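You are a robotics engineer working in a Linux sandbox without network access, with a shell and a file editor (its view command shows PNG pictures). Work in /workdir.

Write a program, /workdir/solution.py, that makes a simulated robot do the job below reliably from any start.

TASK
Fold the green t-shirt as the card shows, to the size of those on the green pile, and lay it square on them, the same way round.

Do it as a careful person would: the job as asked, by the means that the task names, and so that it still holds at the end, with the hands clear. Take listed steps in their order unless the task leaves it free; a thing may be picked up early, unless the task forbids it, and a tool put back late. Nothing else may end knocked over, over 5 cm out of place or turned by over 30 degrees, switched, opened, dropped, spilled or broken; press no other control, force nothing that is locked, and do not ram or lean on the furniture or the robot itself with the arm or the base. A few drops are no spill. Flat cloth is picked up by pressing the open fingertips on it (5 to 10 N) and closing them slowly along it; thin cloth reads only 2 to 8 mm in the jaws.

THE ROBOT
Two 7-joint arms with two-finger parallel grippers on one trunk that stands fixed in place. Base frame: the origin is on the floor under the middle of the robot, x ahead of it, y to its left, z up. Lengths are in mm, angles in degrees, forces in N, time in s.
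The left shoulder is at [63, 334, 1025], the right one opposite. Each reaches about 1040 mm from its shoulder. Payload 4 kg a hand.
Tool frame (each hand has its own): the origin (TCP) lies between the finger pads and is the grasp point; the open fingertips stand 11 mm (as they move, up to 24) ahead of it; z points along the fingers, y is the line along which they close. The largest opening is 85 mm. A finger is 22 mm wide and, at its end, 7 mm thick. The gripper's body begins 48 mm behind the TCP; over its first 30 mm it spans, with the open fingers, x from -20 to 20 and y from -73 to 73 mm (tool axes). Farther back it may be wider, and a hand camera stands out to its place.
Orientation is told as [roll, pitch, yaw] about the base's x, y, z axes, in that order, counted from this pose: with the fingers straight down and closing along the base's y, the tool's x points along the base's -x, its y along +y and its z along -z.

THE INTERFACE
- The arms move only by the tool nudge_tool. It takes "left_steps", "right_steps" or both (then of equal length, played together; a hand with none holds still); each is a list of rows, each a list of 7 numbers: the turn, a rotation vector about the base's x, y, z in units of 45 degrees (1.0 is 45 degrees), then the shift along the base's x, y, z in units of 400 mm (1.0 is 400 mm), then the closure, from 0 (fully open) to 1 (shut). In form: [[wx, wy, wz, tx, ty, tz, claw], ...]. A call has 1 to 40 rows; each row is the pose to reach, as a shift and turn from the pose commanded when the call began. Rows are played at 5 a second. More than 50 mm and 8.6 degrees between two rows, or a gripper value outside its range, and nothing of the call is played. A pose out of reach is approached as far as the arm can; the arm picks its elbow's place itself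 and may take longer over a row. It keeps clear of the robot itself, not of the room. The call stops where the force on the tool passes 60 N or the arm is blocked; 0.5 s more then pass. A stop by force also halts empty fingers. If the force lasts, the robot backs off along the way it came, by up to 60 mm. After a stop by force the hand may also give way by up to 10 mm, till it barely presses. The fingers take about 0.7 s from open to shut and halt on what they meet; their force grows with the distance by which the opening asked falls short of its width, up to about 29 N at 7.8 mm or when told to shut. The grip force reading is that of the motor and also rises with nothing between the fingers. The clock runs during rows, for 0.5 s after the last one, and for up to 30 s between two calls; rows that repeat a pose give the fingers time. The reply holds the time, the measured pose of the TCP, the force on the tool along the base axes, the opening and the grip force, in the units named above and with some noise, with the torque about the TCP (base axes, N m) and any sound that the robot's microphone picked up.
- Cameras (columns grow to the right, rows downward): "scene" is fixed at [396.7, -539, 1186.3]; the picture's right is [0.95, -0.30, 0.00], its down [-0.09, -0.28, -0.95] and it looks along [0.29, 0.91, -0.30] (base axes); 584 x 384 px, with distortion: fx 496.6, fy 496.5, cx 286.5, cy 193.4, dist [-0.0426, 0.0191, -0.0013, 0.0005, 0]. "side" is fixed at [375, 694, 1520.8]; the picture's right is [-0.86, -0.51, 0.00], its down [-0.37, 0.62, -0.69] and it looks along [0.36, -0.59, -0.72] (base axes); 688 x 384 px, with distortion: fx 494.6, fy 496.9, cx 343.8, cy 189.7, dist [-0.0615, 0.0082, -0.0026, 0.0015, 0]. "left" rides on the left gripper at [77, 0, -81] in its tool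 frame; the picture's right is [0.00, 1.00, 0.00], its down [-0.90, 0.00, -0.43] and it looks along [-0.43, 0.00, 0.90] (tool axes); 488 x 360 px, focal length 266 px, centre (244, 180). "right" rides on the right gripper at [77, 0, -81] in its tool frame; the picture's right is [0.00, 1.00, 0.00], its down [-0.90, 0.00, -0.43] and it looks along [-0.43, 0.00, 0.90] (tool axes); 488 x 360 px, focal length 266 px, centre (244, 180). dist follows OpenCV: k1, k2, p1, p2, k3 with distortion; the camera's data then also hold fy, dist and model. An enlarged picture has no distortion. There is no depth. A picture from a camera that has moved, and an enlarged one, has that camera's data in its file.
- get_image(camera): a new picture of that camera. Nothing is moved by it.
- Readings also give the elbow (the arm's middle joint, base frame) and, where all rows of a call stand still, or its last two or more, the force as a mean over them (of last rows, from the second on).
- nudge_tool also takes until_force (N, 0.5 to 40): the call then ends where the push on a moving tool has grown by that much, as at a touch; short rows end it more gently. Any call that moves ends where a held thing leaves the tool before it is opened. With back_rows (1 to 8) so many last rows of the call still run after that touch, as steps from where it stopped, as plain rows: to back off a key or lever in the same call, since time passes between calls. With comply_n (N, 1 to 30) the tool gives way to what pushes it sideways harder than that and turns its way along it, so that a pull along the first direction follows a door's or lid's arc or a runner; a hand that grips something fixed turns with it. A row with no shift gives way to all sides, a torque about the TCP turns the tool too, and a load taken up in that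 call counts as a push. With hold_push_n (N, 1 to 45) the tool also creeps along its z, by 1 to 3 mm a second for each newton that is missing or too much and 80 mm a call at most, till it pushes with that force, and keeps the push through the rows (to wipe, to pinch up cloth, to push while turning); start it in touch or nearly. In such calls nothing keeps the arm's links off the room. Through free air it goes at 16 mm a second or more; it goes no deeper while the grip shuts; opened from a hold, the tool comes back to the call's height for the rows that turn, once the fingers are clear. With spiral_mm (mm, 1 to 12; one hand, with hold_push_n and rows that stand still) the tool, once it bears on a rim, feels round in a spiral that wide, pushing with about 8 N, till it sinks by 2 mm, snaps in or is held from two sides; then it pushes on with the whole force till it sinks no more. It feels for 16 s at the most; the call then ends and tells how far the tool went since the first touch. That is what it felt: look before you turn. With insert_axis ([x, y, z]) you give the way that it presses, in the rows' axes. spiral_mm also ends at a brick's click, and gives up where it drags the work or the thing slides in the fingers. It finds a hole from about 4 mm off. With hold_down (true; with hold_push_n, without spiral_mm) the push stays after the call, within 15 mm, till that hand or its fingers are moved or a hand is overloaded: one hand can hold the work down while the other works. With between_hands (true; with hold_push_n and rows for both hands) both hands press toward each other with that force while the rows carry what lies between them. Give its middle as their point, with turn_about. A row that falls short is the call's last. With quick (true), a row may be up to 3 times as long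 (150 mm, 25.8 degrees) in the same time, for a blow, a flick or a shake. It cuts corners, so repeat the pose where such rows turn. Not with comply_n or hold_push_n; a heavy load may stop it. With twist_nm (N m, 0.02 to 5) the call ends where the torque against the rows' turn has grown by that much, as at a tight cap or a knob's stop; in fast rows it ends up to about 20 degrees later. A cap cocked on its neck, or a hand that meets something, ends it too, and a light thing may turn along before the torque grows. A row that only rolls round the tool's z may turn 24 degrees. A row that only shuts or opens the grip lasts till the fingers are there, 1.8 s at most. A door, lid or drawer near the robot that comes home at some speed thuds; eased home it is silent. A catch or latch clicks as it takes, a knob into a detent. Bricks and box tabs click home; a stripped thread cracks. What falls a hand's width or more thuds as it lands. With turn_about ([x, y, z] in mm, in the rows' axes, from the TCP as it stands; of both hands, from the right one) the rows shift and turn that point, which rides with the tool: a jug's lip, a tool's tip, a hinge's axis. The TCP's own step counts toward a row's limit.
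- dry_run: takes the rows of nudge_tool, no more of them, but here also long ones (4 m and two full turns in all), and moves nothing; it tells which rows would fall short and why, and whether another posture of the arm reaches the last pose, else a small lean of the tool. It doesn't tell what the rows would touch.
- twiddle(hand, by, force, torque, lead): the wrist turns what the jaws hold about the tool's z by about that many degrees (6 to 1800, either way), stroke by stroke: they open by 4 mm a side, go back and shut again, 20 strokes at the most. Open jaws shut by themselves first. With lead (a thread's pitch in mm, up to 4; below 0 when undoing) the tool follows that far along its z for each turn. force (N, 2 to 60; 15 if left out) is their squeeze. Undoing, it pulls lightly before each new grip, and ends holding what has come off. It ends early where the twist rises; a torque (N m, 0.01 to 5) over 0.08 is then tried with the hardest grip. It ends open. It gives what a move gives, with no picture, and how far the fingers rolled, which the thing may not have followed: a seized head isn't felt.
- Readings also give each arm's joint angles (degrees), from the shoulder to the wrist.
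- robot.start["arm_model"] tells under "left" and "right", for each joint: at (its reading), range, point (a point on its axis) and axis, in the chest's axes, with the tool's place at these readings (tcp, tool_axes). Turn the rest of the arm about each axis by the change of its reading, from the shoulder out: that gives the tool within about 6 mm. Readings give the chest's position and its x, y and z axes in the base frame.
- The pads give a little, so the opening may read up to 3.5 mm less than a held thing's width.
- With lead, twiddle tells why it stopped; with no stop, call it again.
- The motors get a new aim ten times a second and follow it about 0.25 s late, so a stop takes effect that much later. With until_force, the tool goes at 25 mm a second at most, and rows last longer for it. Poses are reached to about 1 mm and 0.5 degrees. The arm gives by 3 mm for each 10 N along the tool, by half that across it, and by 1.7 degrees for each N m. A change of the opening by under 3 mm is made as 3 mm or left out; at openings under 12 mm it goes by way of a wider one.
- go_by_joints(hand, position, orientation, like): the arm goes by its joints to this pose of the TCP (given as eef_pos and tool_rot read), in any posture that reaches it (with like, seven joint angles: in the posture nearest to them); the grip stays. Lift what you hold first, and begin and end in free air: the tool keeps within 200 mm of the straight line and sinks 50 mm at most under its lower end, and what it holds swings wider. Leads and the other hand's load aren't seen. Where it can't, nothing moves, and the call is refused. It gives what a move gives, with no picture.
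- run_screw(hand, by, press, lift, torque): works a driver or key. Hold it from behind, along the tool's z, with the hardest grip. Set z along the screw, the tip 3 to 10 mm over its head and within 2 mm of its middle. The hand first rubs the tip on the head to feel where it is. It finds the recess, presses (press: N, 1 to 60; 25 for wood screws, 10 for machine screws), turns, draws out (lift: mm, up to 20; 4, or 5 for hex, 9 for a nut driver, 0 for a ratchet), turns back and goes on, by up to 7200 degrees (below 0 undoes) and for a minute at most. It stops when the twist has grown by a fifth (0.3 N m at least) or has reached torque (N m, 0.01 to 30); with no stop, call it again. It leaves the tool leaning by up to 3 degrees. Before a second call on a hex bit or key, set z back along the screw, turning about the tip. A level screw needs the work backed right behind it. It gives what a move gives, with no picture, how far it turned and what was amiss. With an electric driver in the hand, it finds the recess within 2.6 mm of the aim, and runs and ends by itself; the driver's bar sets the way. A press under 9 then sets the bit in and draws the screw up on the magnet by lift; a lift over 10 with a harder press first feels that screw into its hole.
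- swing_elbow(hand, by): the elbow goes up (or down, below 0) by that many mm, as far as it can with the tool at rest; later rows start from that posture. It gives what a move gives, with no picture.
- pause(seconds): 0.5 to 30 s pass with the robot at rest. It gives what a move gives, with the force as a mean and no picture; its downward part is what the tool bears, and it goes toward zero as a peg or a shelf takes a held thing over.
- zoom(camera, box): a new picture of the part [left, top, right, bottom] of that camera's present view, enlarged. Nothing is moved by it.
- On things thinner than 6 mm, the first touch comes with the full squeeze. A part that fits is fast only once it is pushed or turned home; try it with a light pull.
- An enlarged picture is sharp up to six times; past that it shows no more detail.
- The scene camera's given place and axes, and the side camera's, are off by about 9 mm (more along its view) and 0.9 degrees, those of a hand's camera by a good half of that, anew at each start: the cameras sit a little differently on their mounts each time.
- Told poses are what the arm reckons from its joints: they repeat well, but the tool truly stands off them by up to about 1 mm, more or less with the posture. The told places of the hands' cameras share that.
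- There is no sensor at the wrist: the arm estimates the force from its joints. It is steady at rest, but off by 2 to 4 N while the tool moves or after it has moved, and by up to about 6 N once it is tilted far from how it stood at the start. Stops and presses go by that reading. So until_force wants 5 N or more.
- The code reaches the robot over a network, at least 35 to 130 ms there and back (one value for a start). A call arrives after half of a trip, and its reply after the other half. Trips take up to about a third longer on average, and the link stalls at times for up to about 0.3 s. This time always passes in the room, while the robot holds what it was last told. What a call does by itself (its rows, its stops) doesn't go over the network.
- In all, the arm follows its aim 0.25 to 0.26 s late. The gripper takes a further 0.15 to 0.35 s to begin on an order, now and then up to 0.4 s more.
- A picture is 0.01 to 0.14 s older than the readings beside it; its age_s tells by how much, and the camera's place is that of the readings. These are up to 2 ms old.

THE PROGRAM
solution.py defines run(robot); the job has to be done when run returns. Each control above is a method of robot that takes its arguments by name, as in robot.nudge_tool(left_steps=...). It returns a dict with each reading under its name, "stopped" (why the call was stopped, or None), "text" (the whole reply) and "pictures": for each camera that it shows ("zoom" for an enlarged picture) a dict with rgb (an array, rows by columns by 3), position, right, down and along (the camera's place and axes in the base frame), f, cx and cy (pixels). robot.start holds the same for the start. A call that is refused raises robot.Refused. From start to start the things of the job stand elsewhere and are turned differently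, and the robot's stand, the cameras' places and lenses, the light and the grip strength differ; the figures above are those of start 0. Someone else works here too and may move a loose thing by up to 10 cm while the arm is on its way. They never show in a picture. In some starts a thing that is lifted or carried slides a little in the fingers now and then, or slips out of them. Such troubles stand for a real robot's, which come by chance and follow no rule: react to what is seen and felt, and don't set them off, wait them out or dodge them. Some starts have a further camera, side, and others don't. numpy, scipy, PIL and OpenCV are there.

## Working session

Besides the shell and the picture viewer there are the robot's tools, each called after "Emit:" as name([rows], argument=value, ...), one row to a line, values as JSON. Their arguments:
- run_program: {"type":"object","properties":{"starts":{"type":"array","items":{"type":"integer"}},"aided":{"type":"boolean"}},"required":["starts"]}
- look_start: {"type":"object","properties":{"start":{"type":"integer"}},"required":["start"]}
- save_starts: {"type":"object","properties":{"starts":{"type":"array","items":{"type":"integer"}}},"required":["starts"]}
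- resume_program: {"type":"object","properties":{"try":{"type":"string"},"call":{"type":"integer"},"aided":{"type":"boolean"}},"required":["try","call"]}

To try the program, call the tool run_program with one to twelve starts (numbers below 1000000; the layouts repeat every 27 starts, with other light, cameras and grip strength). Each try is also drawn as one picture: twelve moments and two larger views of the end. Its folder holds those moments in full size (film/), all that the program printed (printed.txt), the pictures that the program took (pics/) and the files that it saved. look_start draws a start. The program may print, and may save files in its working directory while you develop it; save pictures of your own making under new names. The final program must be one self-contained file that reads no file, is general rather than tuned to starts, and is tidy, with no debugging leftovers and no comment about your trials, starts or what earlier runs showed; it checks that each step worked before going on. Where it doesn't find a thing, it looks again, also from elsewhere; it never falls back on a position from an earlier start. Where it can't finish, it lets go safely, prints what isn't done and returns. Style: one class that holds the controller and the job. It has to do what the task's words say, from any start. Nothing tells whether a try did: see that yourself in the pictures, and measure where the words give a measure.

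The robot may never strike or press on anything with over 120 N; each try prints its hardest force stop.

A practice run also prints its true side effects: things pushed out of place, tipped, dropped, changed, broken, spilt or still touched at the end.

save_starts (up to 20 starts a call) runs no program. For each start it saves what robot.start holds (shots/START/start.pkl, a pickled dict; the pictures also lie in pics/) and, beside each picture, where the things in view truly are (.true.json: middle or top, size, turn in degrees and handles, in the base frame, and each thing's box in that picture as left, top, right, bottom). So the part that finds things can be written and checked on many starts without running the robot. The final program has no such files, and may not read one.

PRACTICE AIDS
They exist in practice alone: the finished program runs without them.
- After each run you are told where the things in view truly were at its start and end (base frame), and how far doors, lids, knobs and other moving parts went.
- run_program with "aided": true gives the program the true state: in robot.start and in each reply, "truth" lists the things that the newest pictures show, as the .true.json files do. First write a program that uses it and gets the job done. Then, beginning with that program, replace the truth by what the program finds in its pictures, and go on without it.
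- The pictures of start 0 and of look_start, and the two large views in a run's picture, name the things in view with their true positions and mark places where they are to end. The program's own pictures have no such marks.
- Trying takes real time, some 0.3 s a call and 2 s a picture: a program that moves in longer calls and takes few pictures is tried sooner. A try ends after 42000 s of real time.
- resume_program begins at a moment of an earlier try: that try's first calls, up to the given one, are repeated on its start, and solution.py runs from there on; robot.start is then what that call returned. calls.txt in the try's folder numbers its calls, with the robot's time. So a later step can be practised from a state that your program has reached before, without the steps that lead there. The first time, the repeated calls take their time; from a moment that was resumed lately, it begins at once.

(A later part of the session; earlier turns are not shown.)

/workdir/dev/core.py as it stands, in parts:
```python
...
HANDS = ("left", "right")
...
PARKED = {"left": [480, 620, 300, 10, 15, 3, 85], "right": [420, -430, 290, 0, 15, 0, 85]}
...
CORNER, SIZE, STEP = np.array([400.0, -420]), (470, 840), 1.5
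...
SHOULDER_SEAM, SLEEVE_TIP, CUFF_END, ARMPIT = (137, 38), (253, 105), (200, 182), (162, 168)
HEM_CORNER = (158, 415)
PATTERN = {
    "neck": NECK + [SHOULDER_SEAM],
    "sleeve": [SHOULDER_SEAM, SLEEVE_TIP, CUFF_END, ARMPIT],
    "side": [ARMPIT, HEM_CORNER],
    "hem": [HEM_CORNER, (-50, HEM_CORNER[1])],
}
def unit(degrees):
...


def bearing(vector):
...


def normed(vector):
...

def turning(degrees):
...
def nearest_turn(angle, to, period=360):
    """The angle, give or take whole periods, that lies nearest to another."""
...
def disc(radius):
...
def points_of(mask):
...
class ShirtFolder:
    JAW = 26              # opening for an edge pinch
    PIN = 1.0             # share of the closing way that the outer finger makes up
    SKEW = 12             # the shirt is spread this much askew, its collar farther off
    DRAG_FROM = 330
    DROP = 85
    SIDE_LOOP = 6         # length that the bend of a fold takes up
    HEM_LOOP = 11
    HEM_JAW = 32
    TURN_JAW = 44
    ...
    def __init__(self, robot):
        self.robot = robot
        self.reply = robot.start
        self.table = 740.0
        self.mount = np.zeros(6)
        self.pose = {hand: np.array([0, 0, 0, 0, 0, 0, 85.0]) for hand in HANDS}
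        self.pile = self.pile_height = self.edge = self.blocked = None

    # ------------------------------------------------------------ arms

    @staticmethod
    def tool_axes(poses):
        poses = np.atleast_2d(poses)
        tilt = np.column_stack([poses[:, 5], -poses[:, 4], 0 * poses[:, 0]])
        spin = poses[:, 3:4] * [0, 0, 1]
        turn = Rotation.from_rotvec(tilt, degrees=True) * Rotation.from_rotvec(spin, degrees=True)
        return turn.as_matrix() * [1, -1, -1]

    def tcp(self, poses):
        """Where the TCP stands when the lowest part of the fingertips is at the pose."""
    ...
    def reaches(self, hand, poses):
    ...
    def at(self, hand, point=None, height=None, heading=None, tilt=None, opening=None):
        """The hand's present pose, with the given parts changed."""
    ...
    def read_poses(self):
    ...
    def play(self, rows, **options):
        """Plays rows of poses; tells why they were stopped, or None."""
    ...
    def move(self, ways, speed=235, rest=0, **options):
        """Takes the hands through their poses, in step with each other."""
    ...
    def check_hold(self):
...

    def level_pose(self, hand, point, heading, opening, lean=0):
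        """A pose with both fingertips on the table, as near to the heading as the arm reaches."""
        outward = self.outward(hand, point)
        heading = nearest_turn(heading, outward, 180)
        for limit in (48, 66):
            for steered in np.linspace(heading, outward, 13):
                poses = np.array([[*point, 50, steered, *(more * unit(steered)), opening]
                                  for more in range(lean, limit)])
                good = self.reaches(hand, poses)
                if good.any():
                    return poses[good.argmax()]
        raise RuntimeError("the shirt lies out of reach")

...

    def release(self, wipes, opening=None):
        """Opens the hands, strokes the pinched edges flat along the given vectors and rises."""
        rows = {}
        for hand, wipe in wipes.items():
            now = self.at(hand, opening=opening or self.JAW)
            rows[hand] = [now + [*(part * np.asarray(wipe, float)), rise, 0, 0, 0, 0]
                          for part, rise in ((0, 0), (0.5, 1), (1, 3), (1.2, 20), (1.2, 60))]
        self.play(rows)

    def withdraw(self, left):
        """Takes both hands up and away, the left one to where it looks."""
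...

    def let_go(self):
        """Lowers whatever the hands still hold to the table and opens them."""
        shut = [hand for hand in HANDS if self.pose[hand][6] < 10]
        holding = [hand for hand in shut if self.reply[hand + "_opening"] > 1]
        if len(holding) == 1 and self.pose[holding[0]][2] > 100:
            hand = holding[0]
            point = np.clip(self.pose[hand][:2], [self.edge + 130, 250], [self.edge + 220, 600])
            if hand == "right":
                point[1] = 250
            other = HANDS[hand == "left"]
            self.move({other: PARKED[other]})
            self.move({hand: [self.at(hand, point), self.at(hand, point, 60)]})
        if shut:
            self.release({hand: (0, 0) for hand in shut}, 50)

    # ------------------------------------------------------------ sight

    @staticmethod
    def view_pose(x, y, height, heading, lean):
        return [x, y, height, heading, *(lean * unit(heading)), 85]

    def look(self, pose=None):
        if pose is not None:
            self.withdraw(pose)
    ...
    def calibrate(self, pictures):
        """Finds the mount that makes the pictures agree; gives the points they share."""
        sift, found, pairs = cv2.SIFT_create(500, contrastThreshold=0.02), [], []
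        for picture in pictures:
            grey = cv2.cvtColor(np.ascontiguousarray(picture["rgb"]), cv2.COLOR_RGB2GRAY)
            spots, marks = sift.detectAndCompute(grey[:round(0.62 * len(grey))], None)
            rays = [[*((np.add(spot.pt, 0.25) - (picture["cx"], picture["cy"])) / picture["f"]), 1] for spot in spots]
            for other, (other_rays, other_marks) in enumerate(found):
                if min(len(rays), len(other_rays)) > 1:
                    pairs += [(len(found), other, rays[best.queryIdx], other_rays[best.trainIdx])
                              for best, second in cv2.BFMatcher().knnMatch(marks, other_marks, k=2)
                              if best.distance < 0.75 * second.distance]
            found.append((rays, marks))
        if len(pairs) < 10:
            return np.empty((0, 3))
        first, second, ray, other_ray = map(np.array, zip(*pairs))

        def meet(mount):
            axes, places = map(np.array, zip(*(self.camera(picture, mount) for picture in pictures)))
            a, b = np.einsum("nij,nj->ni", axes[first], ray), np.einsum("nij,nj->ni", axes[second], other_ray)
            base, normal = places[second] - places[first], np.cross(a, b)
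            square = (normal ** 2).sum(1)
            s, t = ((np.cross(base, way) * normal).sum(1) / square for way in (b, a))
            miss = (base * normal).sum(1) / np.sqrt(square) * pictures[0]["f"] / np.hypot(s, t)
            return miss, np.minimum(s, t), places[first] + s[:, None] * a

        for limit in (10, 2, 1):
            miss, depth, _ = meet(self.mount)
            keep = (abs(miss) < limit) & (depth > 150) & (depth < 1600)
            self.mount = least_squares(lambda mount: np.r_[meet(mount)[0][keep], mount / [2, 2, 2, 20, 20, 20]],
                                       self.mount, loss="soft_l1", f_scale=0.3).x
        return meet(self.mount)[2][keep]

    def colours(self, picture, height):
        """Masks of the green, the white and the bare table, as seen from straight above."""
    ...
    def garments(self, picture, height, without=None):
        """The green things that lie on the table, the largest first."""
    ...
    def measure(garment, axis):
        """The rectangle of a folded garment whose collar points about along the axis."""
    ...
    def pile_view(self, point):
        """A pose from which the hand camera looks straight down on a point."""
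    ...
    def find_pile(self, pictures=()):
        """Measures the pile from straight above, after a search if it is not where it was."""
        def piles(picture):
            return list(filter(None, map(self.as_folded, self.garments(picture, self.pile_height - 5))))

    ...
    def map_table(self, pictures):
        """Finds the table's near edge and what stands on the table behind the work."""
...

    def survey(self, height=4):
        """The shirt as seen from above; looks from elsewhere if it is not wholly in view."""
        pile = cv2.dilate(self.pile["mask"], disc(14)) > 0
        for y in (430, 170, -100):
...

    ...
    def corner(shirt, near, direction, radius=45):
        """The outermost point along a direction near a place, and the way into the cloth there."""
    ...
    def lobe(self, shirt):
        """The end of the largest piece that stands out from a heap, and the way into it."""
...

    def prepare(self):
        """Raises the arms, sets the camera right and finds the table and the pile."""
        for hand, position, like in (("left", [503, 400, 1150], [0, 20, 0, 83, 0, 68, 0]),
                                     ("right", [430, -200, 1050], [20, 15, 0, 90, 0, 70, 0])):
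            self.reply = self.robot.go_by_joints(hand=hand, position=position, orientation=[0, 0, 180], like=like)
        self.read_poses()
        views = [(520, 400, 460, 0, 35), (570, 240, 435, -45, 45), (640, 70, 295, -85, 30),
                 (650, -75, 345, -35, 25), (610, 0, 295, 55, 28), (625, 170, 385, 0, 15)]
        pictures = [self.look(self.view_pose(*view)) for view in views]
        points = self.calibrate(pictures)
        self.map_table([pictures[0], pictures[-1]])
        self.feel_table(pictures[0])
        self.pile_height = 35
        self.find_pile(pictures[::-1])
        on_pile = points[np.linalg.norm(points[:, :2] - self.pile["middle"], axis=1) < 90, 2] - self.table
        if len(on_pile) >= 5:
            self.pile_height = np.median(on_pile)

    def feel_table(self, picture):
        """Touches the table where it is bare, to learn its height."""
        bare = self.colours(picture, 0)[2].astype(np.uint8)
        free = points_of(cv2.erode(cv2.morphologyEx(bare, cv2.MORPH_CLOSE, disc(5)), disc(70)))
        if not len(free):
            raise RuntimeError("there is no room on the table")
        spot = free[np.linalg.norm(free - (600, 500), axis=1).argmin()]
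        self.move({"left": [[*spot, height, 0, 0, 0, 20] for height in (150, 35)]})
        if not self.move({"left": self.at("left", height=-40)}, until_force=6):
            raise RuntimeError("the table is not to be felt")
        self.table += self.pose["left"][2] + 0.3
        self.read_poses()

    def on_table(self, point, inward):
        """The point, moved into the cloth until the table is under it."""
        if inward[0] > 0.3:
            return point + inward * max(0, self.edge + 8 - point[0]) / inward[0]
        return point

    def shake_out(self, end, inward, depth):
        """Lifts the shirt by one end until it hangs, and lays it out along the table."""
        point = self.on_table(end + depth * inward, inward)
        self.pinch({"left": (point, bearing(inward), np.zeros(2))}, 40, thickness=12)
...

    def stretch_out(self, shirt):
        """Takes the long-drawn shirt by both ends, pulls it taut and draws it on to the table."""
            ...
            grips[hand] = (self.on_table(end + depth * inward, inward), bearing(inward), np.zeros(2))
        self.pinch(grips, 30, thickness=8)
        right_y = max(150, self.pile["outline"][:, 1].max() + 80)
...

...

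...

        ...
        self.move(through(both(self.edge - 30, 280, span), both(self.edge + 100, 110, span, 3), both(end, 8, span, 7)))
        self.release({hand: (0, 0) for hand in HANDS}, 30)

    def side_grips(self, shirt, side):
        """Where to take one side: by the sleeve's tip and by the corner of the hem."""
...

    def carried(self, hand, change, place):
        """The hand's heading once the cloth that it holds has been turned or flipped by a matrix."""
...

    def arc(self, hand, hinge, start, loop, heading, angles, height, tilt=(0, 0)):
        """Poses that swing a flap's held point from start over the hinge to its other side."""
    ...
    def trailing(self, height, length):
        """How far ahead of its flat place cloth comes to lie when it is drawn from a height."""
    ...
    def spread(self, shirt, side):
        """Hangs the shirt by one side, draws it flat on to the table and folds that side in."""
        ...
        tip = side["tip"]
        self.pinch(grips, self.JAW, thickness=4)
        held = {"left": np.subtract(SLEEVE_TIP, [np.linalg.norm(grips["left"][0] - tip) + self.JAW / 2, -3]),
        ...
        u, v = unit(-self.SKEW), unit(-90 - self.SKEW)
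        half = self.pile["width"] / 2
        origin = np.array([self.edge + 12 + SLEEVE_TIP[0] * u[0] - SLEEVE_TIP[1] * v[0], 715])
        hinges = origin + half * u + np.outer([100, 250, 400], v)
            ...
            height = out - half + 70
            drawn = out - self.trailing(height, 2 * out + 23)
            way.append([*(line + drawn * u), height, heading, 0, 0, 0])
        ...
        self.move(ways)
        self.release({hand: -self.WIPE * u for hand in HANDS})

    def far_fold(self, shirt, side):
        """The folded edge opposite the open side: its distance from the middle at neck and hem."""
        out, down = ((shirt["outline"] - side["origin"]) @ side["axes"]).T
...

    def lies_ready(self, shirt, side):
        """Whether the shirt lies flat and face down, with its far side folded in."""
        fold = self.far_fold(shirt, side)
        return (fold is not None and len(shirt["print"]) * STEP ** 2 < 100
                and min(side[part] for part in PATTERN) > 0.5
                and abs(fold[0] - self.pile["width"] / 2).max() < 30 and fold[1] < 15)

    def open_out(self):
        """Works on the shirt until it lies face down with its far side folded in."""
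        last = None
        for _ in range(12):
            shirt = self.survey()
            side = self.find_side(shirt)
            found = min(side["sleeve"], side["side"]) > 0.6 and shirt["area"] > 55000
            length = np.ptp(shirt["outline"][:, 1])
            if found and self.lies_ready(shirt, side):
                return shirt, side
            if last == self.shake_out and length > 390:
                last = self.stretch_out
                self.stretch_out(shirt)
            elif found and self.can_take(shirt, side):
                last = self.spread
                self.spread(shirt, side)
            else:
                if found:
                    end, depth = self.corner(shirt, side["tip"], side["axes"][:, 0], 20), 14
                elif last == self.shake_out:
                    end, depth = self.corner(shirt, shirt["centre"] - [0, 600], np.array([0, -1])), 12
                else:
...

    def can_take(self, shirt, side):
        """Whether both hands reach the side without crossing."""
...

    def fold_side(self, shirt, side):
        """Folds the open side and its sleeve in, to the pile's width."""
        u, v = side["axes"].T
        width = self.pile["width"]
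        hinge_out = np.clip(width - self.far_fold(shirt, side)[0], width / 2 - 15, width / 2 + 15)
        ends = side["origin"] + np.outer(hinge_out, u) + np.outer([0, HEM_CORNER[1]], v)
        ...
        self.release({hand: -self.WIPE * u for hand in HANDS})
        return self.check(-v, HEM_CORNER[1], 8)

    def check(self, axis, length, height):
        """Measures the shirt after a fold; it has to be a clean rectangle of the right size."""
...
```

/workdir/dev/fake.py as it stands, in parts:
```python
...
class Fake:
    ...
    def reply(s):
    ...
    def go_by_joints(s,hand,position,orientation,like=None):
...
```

```bash
cd /workdir; python3 - <<'E'
import re
s=open('dev/core.py').read()
def rep(a,b,cnt=1):
    global s
    assert s.count(a)>=1,a
    s=s.replace(a,b,cnt)
def between(a,b,new):
    global s
    i=s.index(a); j=s.index(b,i); s=s[:i]+new+s[j:]
rep("HEM_CORNER = (158, 415)","HEM_CORNER = (158, 420)")
between("    JAW = 26 ","    # ------------------------------------------------------------ arms",'''    JAW = 26              # openings for pinching up a side, the hem and the last fold
    HEM_JAW = 32
    TURN_JAW = 44
    HEM_ROLL = 7
    SKEW = 12             # the shirt is spread this much askew, its collar farther off
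    DRAG_FROM = 230
    DROP = 70
    SIDE_LOOP = 6         # length that the bend of a fold takes up
    SPRING = (4, 4)       # what the packet gains in length and width as it is turned over
    WIPE = 16
    TURN_OPEN = 44
    TURN_WIPE = 16
    TURN_TILT = 25
    FRICTION = 0.7        # of cloth on the table
    PATIENCE = 800        # seconds after which a poor fold is no longer done again
    TIME_LIMIT = 1300

    def __init__(self, robot):
        self.robot = robot
        self.reply = robot.start
        self.table = 740.0
        self.mount = np.zeros(6)
        self.pose = {hand: np.array([0, 0, 0, 0, 0, 0, 85.0]) for hand in HANDS}
        self.pile = self.pile_top = self.edge = self.blocked = None
        self.stage = "unprepared"     # what was last done to the shirt
        self.collar = None            # the way its collar points once the sides are in

''')
between("    def level_pose(","    def release(",'''    def level_pose(self, hand, point, heading, inward, opening, lean=0, roll=0):
        """A pose with both fingertips down, as near to the heading as the arm reaches.

        With a roll, the finger on the inward side stands a little higher.
        """
        outward = self.outward(hand, point)
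        heading = nearest_turn(heading, outward, 180)
        for limit in (48, 66):
            for steered in np.linspace(heading, outward, 13):
                aside = roll * unit(steered + 90) * np.sign(unit(steered + 90) @ inward)
                poses = np.array([[*point, 50, steered, *(more * unit(steered) + aside), opening]
                                  for more in range(lean, limit)])
                good = self.reaches(hand, poses)
                if good.any():
                    return poses[good.argmax()]
        raise RuntimeError("the shirt lies out of reach")

    def pinch(self, grips, opening, height, right_lean=0, roll=0):
        """Presses the open fingertips on the cloth, at about that height, and shuts them slowly along it.

        grips gives for each hand a point, a heading and the direction into the cloth.
        The finger on that side stays where it is, and the other one comes to it.
        """
        poses = {hand: self.level_pose(hand, *grip, opening, right_lean * (hand == "right"), roll)
                 for hand, grip in grips.items()}
        up = np.eye(7)[2]
        self.move({hand: [pose + (height + 70) * up, pose + (2 * min(height, 11) + max(height - 11, 0) - 30) * up]
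                   for hand, pose in poses.items()})
        self.move({hand: pose + (height - 50) * up for hand, pose in poses.items()}, speed=70)
        rows = {}
        for hand, (_, _, inward) in grips.items():
            now = self.pose[hand]
            closing = unit(now[3] + 90)
            sweep = (closing @ inward) * closing * opening / 2
            shut = np.r_[np.zeros(3), np.linspace(0, 1, 5)[1:], np.ones(3)]
            rows[hand] = [self.at(hand, now[:2] + part * sweep + 0.5 * (row % 2) * unit(now[3]),
                                  opening=opening * (1 - part)) for row, part in enumerate(shut)]
        self.play(rows, hold_push_n=6, insert_axis=[0, 0, -1])
        for hand in grips:
            self.pose[hand][2] -= 1.5
        self.check_hold()

    def touch(self, point, height):
        """Feels down from a height with the left hand; gives the height of what it meets."""
        heading = self.outward("left", point)
        self.move({"left": [[*point, height + more, heading, 0, 0, 20] for more in (100, 0)]})
        if not self.move({"left": self.at("left", height=height - 75)}, until_force=6):
            raise RuntimeError("there is nothing to be felt")
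        return self.pose["left"][2] + 0.3

''')
rep("(2 * min(height, 11) + max(height - 11, 0) - 30)","(height - 25)")
between("    def let_go(self):","    # ------------------------------------------------------------ sight",'''    def lay_along(self, hand, first, last):
        """Lifts what a hand holds until it hangs, and lays it on the table from one y to another."""
        way = [self.at(hand, height=self.pose[hand][2] + 60)]
        for share, height in ((0, 570), (0, 530), (0.33, 400), (0.57, 275), (0.8, 150), (1, 15)):
            point = np.array([self.edge + 140, first + share * (last - first)])
            heading = self.outward(hand, point)
            way.append([*point, height, heading, *(min(height / 13, 40) * unit(heading)), 0])
        self.move({hand: way})
        self.release({hand: (0, 0)}, 34)

    def let_go(self):
        """Opens the hands; what one of them still holds up is first laid on the free table."""
        shut = [hand for hand in HANDS if self.pose[hand][6] == 0]
        holding = [hand for hand in shut if self.reply[hand + "_opening"] > 1 and self.pose[hand][2] > 30]
        if holding:
            hand, other = holding[0], HANDS[holding[0] == "left"]
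            self.move({other: self.at(other, opening=50)}, rest=4)
            self.move({other: [self.at(other, height=max(self.pose[other][2], 130)), PARKED[other]]})
            self.move({hand: self.at(hand, height=max(self.pose[hand][2], 400))})
            self.lay_along(hand, 330, 600 if hand == "left" else 330)
        elif shut:
            self.release({hand: (0, 0) for hand in shut}, 50)

''')
rep('''"""Finds the mount that makes the pictures agree; gives the points they share."""''','''"""Finds the mount that makes the pictures agree."""''')
rep('''            return np.empty((0, 3))
        first''','''            return
        first''')
rep("return miss, np.minimum(s, t), places[first] + s[:, None] * a","return miss, np.minimum(s, t)")
rep("miss, depth, _ = meet","miss, depth = meet")
rep("        return meet(self.mount)[2][keep]\n","")
rep("self.garments(picture, self.pile_height - 5)","self.garments(picture, 0.7 * (self.pile_top or 40))")
between("    def survey(self","    @staticmethod\n    def corner(",'''    def survey(self, height):
        """The shirt as seen from above, or None; looks from elsewhere if it is not wholly in view."""
        pile = cv2.dilate(self.pile["mask"], disc(14)) > 0
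        for y in (430, 170, -100):
            found = self.garments(self.look(self.view_pose(610, y, 440, 0, 15)), height, pile)
            if found and found[0]["area"] > 8000 and found[0]["outline"][:, 1].min() > y - 420:
                return found[0]
        return None

    @staticmethod
    def match(shirt, points, normals, place):
        """The nearest of the outline's points to each point of a shape at a place, and how well it fits."""
        if "tree" not in shirt:
            shirt["tree"] = cKDTree(np.column_stack([shirt["outline"], 20 * shirt["normals"]]))
        origin, axes = place
        gap, index = shirt["tree"].query(np.column_stack([origin + points @ axes.T, 20 * normals @ axes.T]))
        return index, np.exp(-(gap / 13) ** 2)

    def fit(self, shirt, points, normals, place):
        """Shifts and turns a shape from a rough place, its origin and axes, on to the outline."""
        origin, axes = place
        for _ in range(12):
            index, weight = self.match(shirt, points, normals, (origin, axes))
            placed, normal = origin + points @ axes.T, shirt["normals"][index]
            pivot = placed.mean(0)
            rows = np.column_stack([normal, ((placed - pivot) @ turning(90).T * normal).sum(1) / 100])
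            miss = ((shirt["outline"][index] - placed) * normal).sum(1)
            step = np.linalg.solve(rows.T * weight @ rows + 0.1 * np.eye(3), rows.T * weight @ miss)
            turn = turning(np.degrees(step[2] / 100))
            origin, axes = pivot + step[:2] + turn @ (origin - pivot), turn @ axes
        return origin, axes

    def find_side(self, shirt):
        """Fits one side of the pattern to the outline.

        Gives its origin, its axes u and v as columns, how well each part fits,
        and where the sleeve's tip lies.
        """
        points, normals, parts = [], [], []
        for part, corners in PATTERN.items():
            for a, b in zip(np.array(corners[:-1], float), np.array(corners[1:], float)):
                count = max(2, round(np.linalg.norm(b - a) / (7 if part == "sleeve" else 12)))
                points += [a + (b - a) * (i + 0.5) / count for i in range(count)]
                normals += [turning(-90) @ normed(b - a)] * count
                parts += [part] * count
        points, normals, parts = map(np.array, (points, normals, parts))

        def weights(place, chosen=slice(None)):
            return self.match(shirt, points[chosen], normals[chosen], place)[1]

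        sleeve, guesses = parts == "sleeve", []
        for mirror in (np.eye(2), np.diag([-1.0, 1])):
            for anchor in (*np.flatnonzero(sleeve)[[10, 25]], np.flatnonzero(parts == "side")[10]):
                for point, normal in zip(shirt["outline"][::2], shirt["normals"][::2]):
                    axes = turning(bearing(normal) - bearing(mirror @ normals[anchor])) @ mirror
                    guesses.append((point - axes @ points[anchor], axes))
        guesses.sort(key=lambda guess: -weights(guess, slice(None, None, 2)).sum())
        place = max((self.fit(shirt, points, normals, guess) for guess in guesses[:15]),
                    key=lambda place: weights(place).sum())
        side = {"origin": place[0], "axes": place[1], **{part: weights(place, parts == part).mean() for part in PATTERN}}
        origin, axes = self.fit(shirt, points[sleeve], normals[sleeve], place)
        return {**side, "sleeve": weights((origin, axes), sleeve).mean(), "tip": origin + axes @ SLEEVE_TIP}

    def follow(self, strip, shift):
        """Where the strip's collar end has been drawn to: a shift and a turn, from the rough shift."""
        axis = strip["axis"]
        top = (strip["outline"] @ axis).max()
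        end = strip["outline"] @ axis > top - 140
        points, normals = strip["outline"][end], strip["normals"][end]
        for seen in self.garments(self.look(), 5):
            if np.linalg.norm(seen["inside"] - points.mean(0) - shift, axis=1).min() < 20:
                place = self.fit(seen, points, normals, (axis * ((seen["outline"] @ axis).max() - top), np.eye(2)))
                if self.match(seen, points, normals, place)[1].mean() > 0.5:
                    return place
        raise RuntimeError("the collar is not to be seen")

    def misfit(self):
        """How far the edges and the collar of the shirt on the pile are from those of the pile."""
        pile, picture = self.pile, self.look(self.pile_view(self.pile["middle"]))
        edges, top = (min(self.garments(picture, self.pile_top + more), default=None,
                          key=lambda seen: np.linalg.norm(seen["centre"] - pile["middle"])) for more in (15, 27))
        if not (edges and top and 0.7 < len(top["print"]) / len(pile["print"]) < 1.3):
            return np.inf
        frame = np.column_stack([pile["axis"], pile["across"]])
        beyond = abs((edges["outline"] - pile["middle"]) @ frame) - [pile["length"] / 2, pile["width"] / 2]
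        ours, theirs = top["print"].mean(0), pile["print"].mean(0)
        tree = cKDTree(pile["print"] - theirs)
        turn = min(range(-180, 180, 2),
                   key=lambda turn: (tree.query((top["print"][::4] - ours) @ turning(turn))[0] ** 2).mean())
        neck = pile["middle"] + pile["axis"] * (pile["length"] / 2 - 13) - theirs
        return max(beyond.max(), *abs((ours + turning(turn) @ neck - theirs - neck) @ frame))

''')
between("    def prepare(self):","    def stretch_out(",'''    def prepare(self):
        """Raises the arms, sets the camera right and finds the table and the pile."""
        for hand, position, like in (("left", [503, 400, 1150], [0, 20, 0, 83, 0, 68, 0]),
                                     ("right", [430, -200, 1050], [20, 15, 0, 90, 0, 70, 0])):
            self.reply = self.robot.go_by_joints(hand=hand, position=position, orientation=[0, 0, 180], like=like)
        self.read_poses()
        views = [(520, 400, 460, 0, 35), (570, 240, 435, -45, 45), (640, 70, 295, -85, 30),
                 (650, -75, 345, -35, 25), (610, 0, 295, 55, 28), (625, 170, 385, 0, 15)]
        pictures = [self.look(self.view_pose(*view)) for view in views]
        self.calibrate(pictures)
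        self.map_table([pictures[0], pictures[-1]])
        bare = self.colours(pictures[0], 0)[2].astype(np.uint8)
        free = points_of(cv2.erode(cv2.morphologyEx(bare, cv2.MORPH_CLOSE, disc(5)), disc(70)))
        if not len(free):
            raise RuntimeError("there is no room on the table")
        self.table += self.touch(free[np.linalg.norm(free - (600, 500), axis=1).argmin()], 35)
        self.read_poses()
        self.find_pile(pictures[::-1])
        self.pile_top = self.touch(self.pile["middle"], 80)
        self.stage = "heaped"

    def on_table(self, point, inward):
        """The point, moved into the cloth until the table is under it."""
        if inward[0] > 0.3:
            return point + inward * max(0, self.edge + 8 - point[0]) / inward[0]
        return point

    def shake_out(self, end, inward, depth, course=(160, 700)):
        """Lifts the shirt by one end until it hangs, and lays it out along the table."""
        self.pinch({"left": (self.on_table(end + depth * inward, inward), bearing(inward), np.zeros(2))}, 40, 6)
        self.lay_along("left", *course)
        self.stage = "shaken"

    def take_off_pile(self):
        """Lifts the shirt off the pile and lays it out along the table."""
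        point = self.pile["middle"] + self.pile["axis"] * self.pile["length"] / 4
        self.pinch({"left": (point, self.outward("left", point), np.zeros(2))}, 50, self.pile_top + 14)
        self.stage = "heaped"
        self.move({"left": self.at("left", height=330)})
        self.lay_along("left", 160, 700)
        self.stage = "shaken"
        self.find_pile()

''')
rep("self.pinch(grips, 30, thickness=8)","self.pinch(grips, 30, 4)")
rep('''        self.release({hand: (0, 0) for hand in HANDS}, 30)
''','''        self.release({hand: (0, 0) for hand in HANDS}, 30)
        self.stage = "stretched"
''')
between("    def side_grips(","    def carried(",'''    def hem_corner(self, shirt, side):
        return self.corner(shirt, side["origin"] + side["axes"] @ HEM_CORNER, normed(side["axes"] @ [1, 1.3]), 90)

    def side_grips(self, shirt, side):
        """Where to take one side: by the sleeve's tip and by the corner of the hem."""
        u, v = side["axes"].T
        tip, inward = self.corner(shirt, side["tip"], normed(u - 0.2 * v), 20)
        hem, into_hem = self.hem_corner(shirt, side)
        return {"left": (self.on_table(tip + 11 * inward, inward), bearing(v), -u),
                "right": (self.on_table(hem + 15 * into_hem, into_hem), bearing(v), -u)}

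''')
rep("self.pinch(grips, self.JAW, thickness=4)","self.pinch(grips, self.JAW, 2)",2)
rep("origin = np.array([self.edge + 12 + SLEEVE_TIP[0] * u[0] - SLEEVE_TIP[1] * v[0], 715])","origin = np.array([self.edge + 18 + SLEEVE_TIP[0] * u[0] - SLEEVE_TIP[1] * v[0], 715])")
rep("half = self.pile[\"width\"] / 2\n","half = (self.pile[\"width\"] - self.SPRING[1]) / 2\n")
rep("drawn = out - self.trailing(height, 2 * out + 23)","drawn = out - self.trailing(height, 2 * out + 23) - (8 if hand == \"left\" else 18)")
rep('''        self.release({hand: -self.WIPE * u for hand in HANDS})

    def far_fold''','''        self.release({hand: -self.WIPE * u for hand in HANDS})
        self.stage = "spread"

    def far_fold''')
between("    def lies_ready(","    def can_take(",'''    def lies_ready(self, shirt, side):
        """Whether the shirt lies flat and face down, with its far side folded in."""
        fold = self.far_fold(shirt, side)
        return (fold is not None and len(shirt["print"]) * STEP ** 2 < 100
                and min(side[part] for part in PATTERN) > 0.5 and fold[1] < 12
                and (abs(fold[0] - self.pile["width"] / 2) < [self.tolerance() - 3, self.tolerance() + 3]).all())

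    def open_out(self, shirt):
        """Takes the next step toward a shirt that lies face down with its sides in."""
        side = self.find_side(shirt)
        flat = min(side["sleeve"], side["side"]) > 0.6 and shirt["area"] > 55000
        if flat and self.lies_ready(shirt, side):
            self.fold_side(shirt, side)
        elif self.stage == "shaken" and np.ptp(shirt["outline"][:, 1]) > 390:
            self.stretch_out(shirt)
        elif flat and self.can_take(shirt, side):
            self.spread(shirt, side)
        elif cKDTree(self.pile["outline"]).query(shirt["outline"])[0].min() < 20:
            away = normed(shirt["centre"] - self.pile["middle"])
            self.shake_out(*self.corner(shirt, shirt["centre"] + 600 * away, away), 20)
        elif side["side"] > 0.75 and max(side["sleeve"], side["hem"]) > 0.7 and shirt["area"] > 55000:
            self.shake_out(*self.hem_corner(shirt, side), 16, (770, 240))
        elif self.stage == "shaken":
            self.shake_out(*self.corner(shirt, shirt["centre"] - [0, 600], np.array([0, -1])), 12)
        else:
            self.shake_out(*self.lobe(shirt), 24)

''')
rep('''        width = self.pile["width"]
        hinge_out''','''        width = self.pile["width"] - self.SPRING[1]
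        hinge_out''')
i=s.index("        return self.check(-v, HEM_CORNER[1], 8)")
s=s[:i]+'''        self.stage, self.collar = "narrowed", -v

    def tolerance(self):
        """By how much a measure may be off: the card's figure at first, later nearly the job's."""
        return 17 if self.reply["time"] < self.PATIENCE / 2 else 23

    def folded_to(self, shirt, length):
        """The shirt's rectangle if it is a clean one of that length and the pile's width, else None."""
        box = self.measure(shirt, self.collar)
        if (box and max(abs(box["width"] - self.pile["width"]), abs(box["length"] - length), box["out"])
                < self.tolerance() and box["fill"] > 0.85):
            return box
        return None

    def end_grips(self, box, depth):
        """Where to take the end of a rectangle that is away from the collar: at both corners."""
        axis, grips = box["axis"], {}
        for hand, side in zip(HANDS, (-1, 1)):
            line = box["middle"] + side * (box["width"] / 2 - 17) * box["across"]
            close = box["outline"][abs((box["outline"] - line) @ box["across"]) < 9]
            end = max(((close - line) @ axis).min(), -box["length"] / 2 - 5)
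            grips[hand] = (line + axis * (end + depth), bearing(box["across"]), axis)
        return grips

    def fold_hem(self, strip):
        """Draws the strip within reach of both hands and folds its hem up to the collar."""
        self.find_pile()
        axis = strip["axis"]
        grips = self.end_grips(strip, self.HEM_JAW / 2 - 3)
        self.pinch(grips, self.HEM_JAW, 4, right_lean=25, roll=self.HEM_ROLL)
        fold = strip["middle"] + axis * (strip["length"] / 2 - self.pile["length"] + self.SPRING[0])
        shift = -axis * max(0, fold[1] - max(150, self.pile["outline"][:, 1].max() + 85)) / axis[1]
        starts = {hand: grips[hand][0] + axis * self.HEM_JAW / 2 for hand in HANDS}
        mirror = np.eye(2) - 2 * np.outer(axis, axis)
        headings = {hand: (self.pose[hand][3], self.carried(hand, mirror, fold + shift)) for hand in HANDS}
        tilts = {"left": np.zeros(2), "right": 25 * unit(headings["right"][0])}

        def swing(hand, shift, turn):
            hinge = starts[hand] + axis * ((fold - starts[hand]) @ axis)
            poses = self.arc(hand, shift + turn @ hinge, shift + turn @ starts[hand], 0, headings[hand],
                             (70, 90, 110, 130, 150, 165, 180), 16)
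            return [np.add(pose, [0, 0, 0, 0, *tilts[hand], 0]) for pose in poses]

        ways = {}
        for hand, start in starts.items():
            drawn = start + shift + axis * self.trailing(120, strip["length"])
            ways[hand] = [self.at(hand, height=30), self.at(hand, start + 0.4 * (drawn - start), 120, tilt=tilts[hand]),
                          self.at(hand, drawn, 120, tilt=tilts[hand]), *swing(hand, shift, np.eye(2))[:3]]
        self.move(ways)
        place = self.follow(strip, shift)
        self.move({hand: swing(hand, *place)[3:] for hand in HANDS})
        self.release({hand: self.WIPE * axis for hand in HANDS}, self.HEM_JAW)
        self.stage = "folded"

    def turn_over(self, packet):
        """Hangs the packet by its fold and lays it on the pile, print up."""
        self.find_pile()
        pile, axis, length = self.pile, packet["axis"], packet["length"]
        self.pinch(self.end_grips(packet, self.TURN_JAW / 2 - 5), self.TURN_JAW, 11, right_lean=25)
        left, right = (self.pose[hand][:2] for hand in HANDS)
        middle, inset = (left + right) / 2, self.TURN_JAW / 2
        goal = pile["middle"] - pile["axis"] * (length / 2 - inset)
        turn = nearest_turn(bearing(pile["across"]) - bearing(left - right), 90)
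        hang = length - inset
        high = self.pile_top + hang + 27
        lifted, over = middle + 0.45 * hang * axis, goal + (hang + 35) * pile["axis"]
        stations = [(middle + 20 * axis, 45, 0), (lifted, hang, 0)]
        stations += [(lifted + share * (over - lifted), high, share) for share in (0.1, 0.3, 0.5, 0.7, 0.85, 1)]
        stations += [(goal + share * (over - goal), self.pile_top + 7 + share * (hang - 12), 1)
                     for share in (1, 0.5, 0.1, 0)]
        ways = {}
        for hand in HANDS:
            now, ways[hand] = self.pose[hand], []
            for place, height, share in stations:
                spin = turning(share * turn)
                point = place + spin @ (now[:2] - middle)
                heading = min(now[3] + share * turn, self.outward(hand, point) + 140)
                ways[hand].append([*point, height, heading, *(spin @ now[4:6] + self.TURN_TILT * share * pile["axis"]), 0])
        self.move({hand: way[:8] for hand, way in ways.items()})
        self.move({hand: way[8:] for hand, way in ways.items()}, speed=150)
        self.release({hand: -self.TURN_WIPE * pile["axis"] for hand in HANDS}, self.TURN_OPEN)
        self.stage = "laid"

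    def step(self):
        """Looks at how far the job has come and takes its next step; tells whether it is done."""
        self.let_go()
        if self.stage == "unprepared":
            self.prepare()
        if self.stage == "laid":
            misfit = self.misfit()
            if misfit < self.tolerance():
                self.stage = "done"
            elif self.reply["time"] < self.PATIENCE:
                self.take_off_pile()
            else:
                self.stage = "askew"
            return
        shirt = self.survey({"narrowed": 8, "folded": 15}.get(self.stage, 4))
        if shirt is None:
            self.take_off_pile()
        elif self.stage == "folded" and (packet := self.folded_to(shirt, self.pile["length"])):
            self.turn_over(packet)
        elif self.stage == "narrowed" and (strip := self.folded_to(shirt, HEM_CORNER[1])):
            self.fold_hem(strip)
        else:
            self.open_out(shirt)

    def work(self):
        for _ in range(50):
            if self.stage in ("done", "askew") or self.reply["time"] > self.TIME_LIMIT:
                break
            try:
                self.step()
            except (RuntimeError, self.robot.Refused) as trouble:
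                print("Looking again:", trouble)
        if self.stage == "done":
            print("Done: the shirt lies folded on the pile.")
            return
        try:
            self.let_go()
            self.withdraw(PARKED["left"])
        except (RuntimeError, self.robot.Refused) as trouble:
            print("The hands are not clear:", trouble)
        print("Not done: the shirt is not", "square" if self.stage == "askew" else "folded and laid", "on the pile.")


def run(robot):
    ShirtFolder(robot).work()
'''
open('dev/core.py','w').write(s)
E
python3 -c "import sys; sys.path.insert(0,'dev'); import core"; cat dev/fake.py
```

```text
# offline stand-in: checks row limits, reach and code paths (no cloth)
import numpy as np,pickle,sys,os
from scipy.spatial.transform import Rotation as Rot
R0=np.diag([-1.,1,-1]); SH={'left':np.array([63,334,1025.]),'right':np.array([63,-334,1025.])}
class Fake:
    class Refused(Exception): pass
    def __init__(s,truths=None):
        s.start=pickle.load(open('/workdir/shots/0/start.pkl','rb')); s._n=0; s.t=0; s.truths=truths; s.i=0
        s.p={h:np.array(s.start[h+'_eef_pos']) for h in SH}; s.R={h:R0.copy() for h in SH}; s.o={h:85 for h in SH}
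    def reply(s):
        s._n+=1; r=dict(stopped=None,text='',time=s.t,pictures={})
        for h in SH:
            r.update({h+'_eef_pos':s.p[h].tolist(),h+'_tool_rot':Rot.from_matrix(s.R[h]@R0).as_euler('xyz',degrees=True).tolist(),h+'_ft_force':[0,0,0],h+'_opening':max(s.o[h],2.5),h+'_gripper_force':20,h+'_joint angles':[0]*7})
        return r
    def go_by_joints(s,hand,position,orientation,like=None):
        s.p[hand]=np.array(position,float); s.R[hand]=Rot.from_euler('xyz',orientation,degrees=True).as_matrix()@R0; return s.reply()
    def nudge_tool(s,left_steps=None,right_steps=None,**kw):
        for h,rows in(('left',left_steps),('right',right_steps)):
            if rows is None: continue
            assert len(rows)<=40; p0,Q0=s.p[h].copy(),s.R[h].copy()
            for r in rows:
                p=p0+400*np.array(r[3:6]); R=Rot.from_rotvec(np.array(r[:3])*45,degrees=True).as_matrix()@Q0
                assert np.linalg.norm(p-s.p[h])<=50 and np.degrees(Rot.from_matrix(R@s.R[h].T).magnitude())<=8.6,(h,r)
                d=np.linalg.norm(p-310*R[:,2]-SH[h])
                if d>728 or d<270: print('reach',s._n,h,p.round(),round(d))
                s.p[h],s.R[h],s.o[h]=p,R,85*(1-r[6])
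            n=len(rows)
        s.t+=n*.2+.6; return s.reply()
    def get_image(s,camera):
        r=s.reply(); r['pictures']={camera:s.start['pictures'][camera],'zoom':s.start['pictures'][camera]}; r['truth']=s.truths(s) if s.truths else []; return r
    def zoom(s,camera,box): return s.get_image(camera)
```

```bash
cd /workdir; ls; ls dev runs; wc -l dev/core.py; cat solution.py
```

```text
dev
pics
runs
shots
solution.py
start0
dev:
__pycache__
a.jpg
b.jpg
c.jpg
cal.py
core.py
core_012.py
exp3.py
fake.py
fin.py
hemcal.py
kin.py
lib.py
lib2.py
m0.jpg
m12.jpg
m16.jpg
m20.jpg
m24.jpg
m4.jpg
m8.jpg
mont.py
o.jpg
offline.py
ortho.py
par.txt
s.jpg
sheet.py
st.py
tops.py
view.py
vtest.py
wrap.py
z.jpg

runs:
002_start1
004_start0
005_start0
005_start12
006_start0
006_start1
006_start10
006_start11
006_start2
006_start3
006_start4
006_start5
006_start6
006_start7
006_start8
006_start9
007_start3
008_start11
009_start10
009_start13
009_start14
009_start16
009_start20
009_start22
009_start23
009_start24
009_start25
009_start26
009_start5
009_start6
010_start1
010_start12
010_start15
010_start16
010_start20
010_start26
011_start1
011_start15
011_start16
012_start0
012_start1
012_start10
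012_start11
012_start2
012_start3
012_start4
012_start5
012_start6
012_start7
012_start8
012_start9
013_start0
896 dev/core.py
import sys; sys.path.insert(0,'/workdir/dev')
from wrap import *
def run(robot):
    s=Dev(robot)
    s.reply=robot.go_by_joints(hand='right',position=[430,-200,1050],orientation=[0,0,180],like=[20,15,0,90,0,70,0])
    s.reply=robot.go_by_joints(hand='left',position=[503,400,1150],orientation=[0,0,180],like=[0,20,0,83,0,68,0]); s.read_poses(); s.table=740.5
    for opt in ({},{'insert_axis':[0,0,-1]}):
        for roll in (0,7,14,22):
            s.log('--',opt,roll)
            s.move({'left':[[640,560,h,0,40,roll,32] for h in (60,4)]},speed=120)
            now=s.pose['left'].copy()
            try: s.play({'left':[s.at('left',now[:2]+[0,16*p]+[.5*(i%2),0],opening=32*(1-p)) for i,p in enumerate([0,0,0,.25,.5,.75,1,1,1,1])]},hold_push_n=6,**opt)
            except robot.Refused as e: s.log('refused',e)
            s.move({'left':s.at('left',height=40,opening=32)})
    for roll in (0,7,14,22):
        for op in (32,12):
            s.log('-- touch',roll,op)
            s.move({'left':[[640,560,h,0,0,roll,op] for h in (30,8)]},speed=120)
            s.play({'left':[s.at('left')]*8},hold_push_n=6)
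            s.move({'left':s.at('left',height=30)})
```

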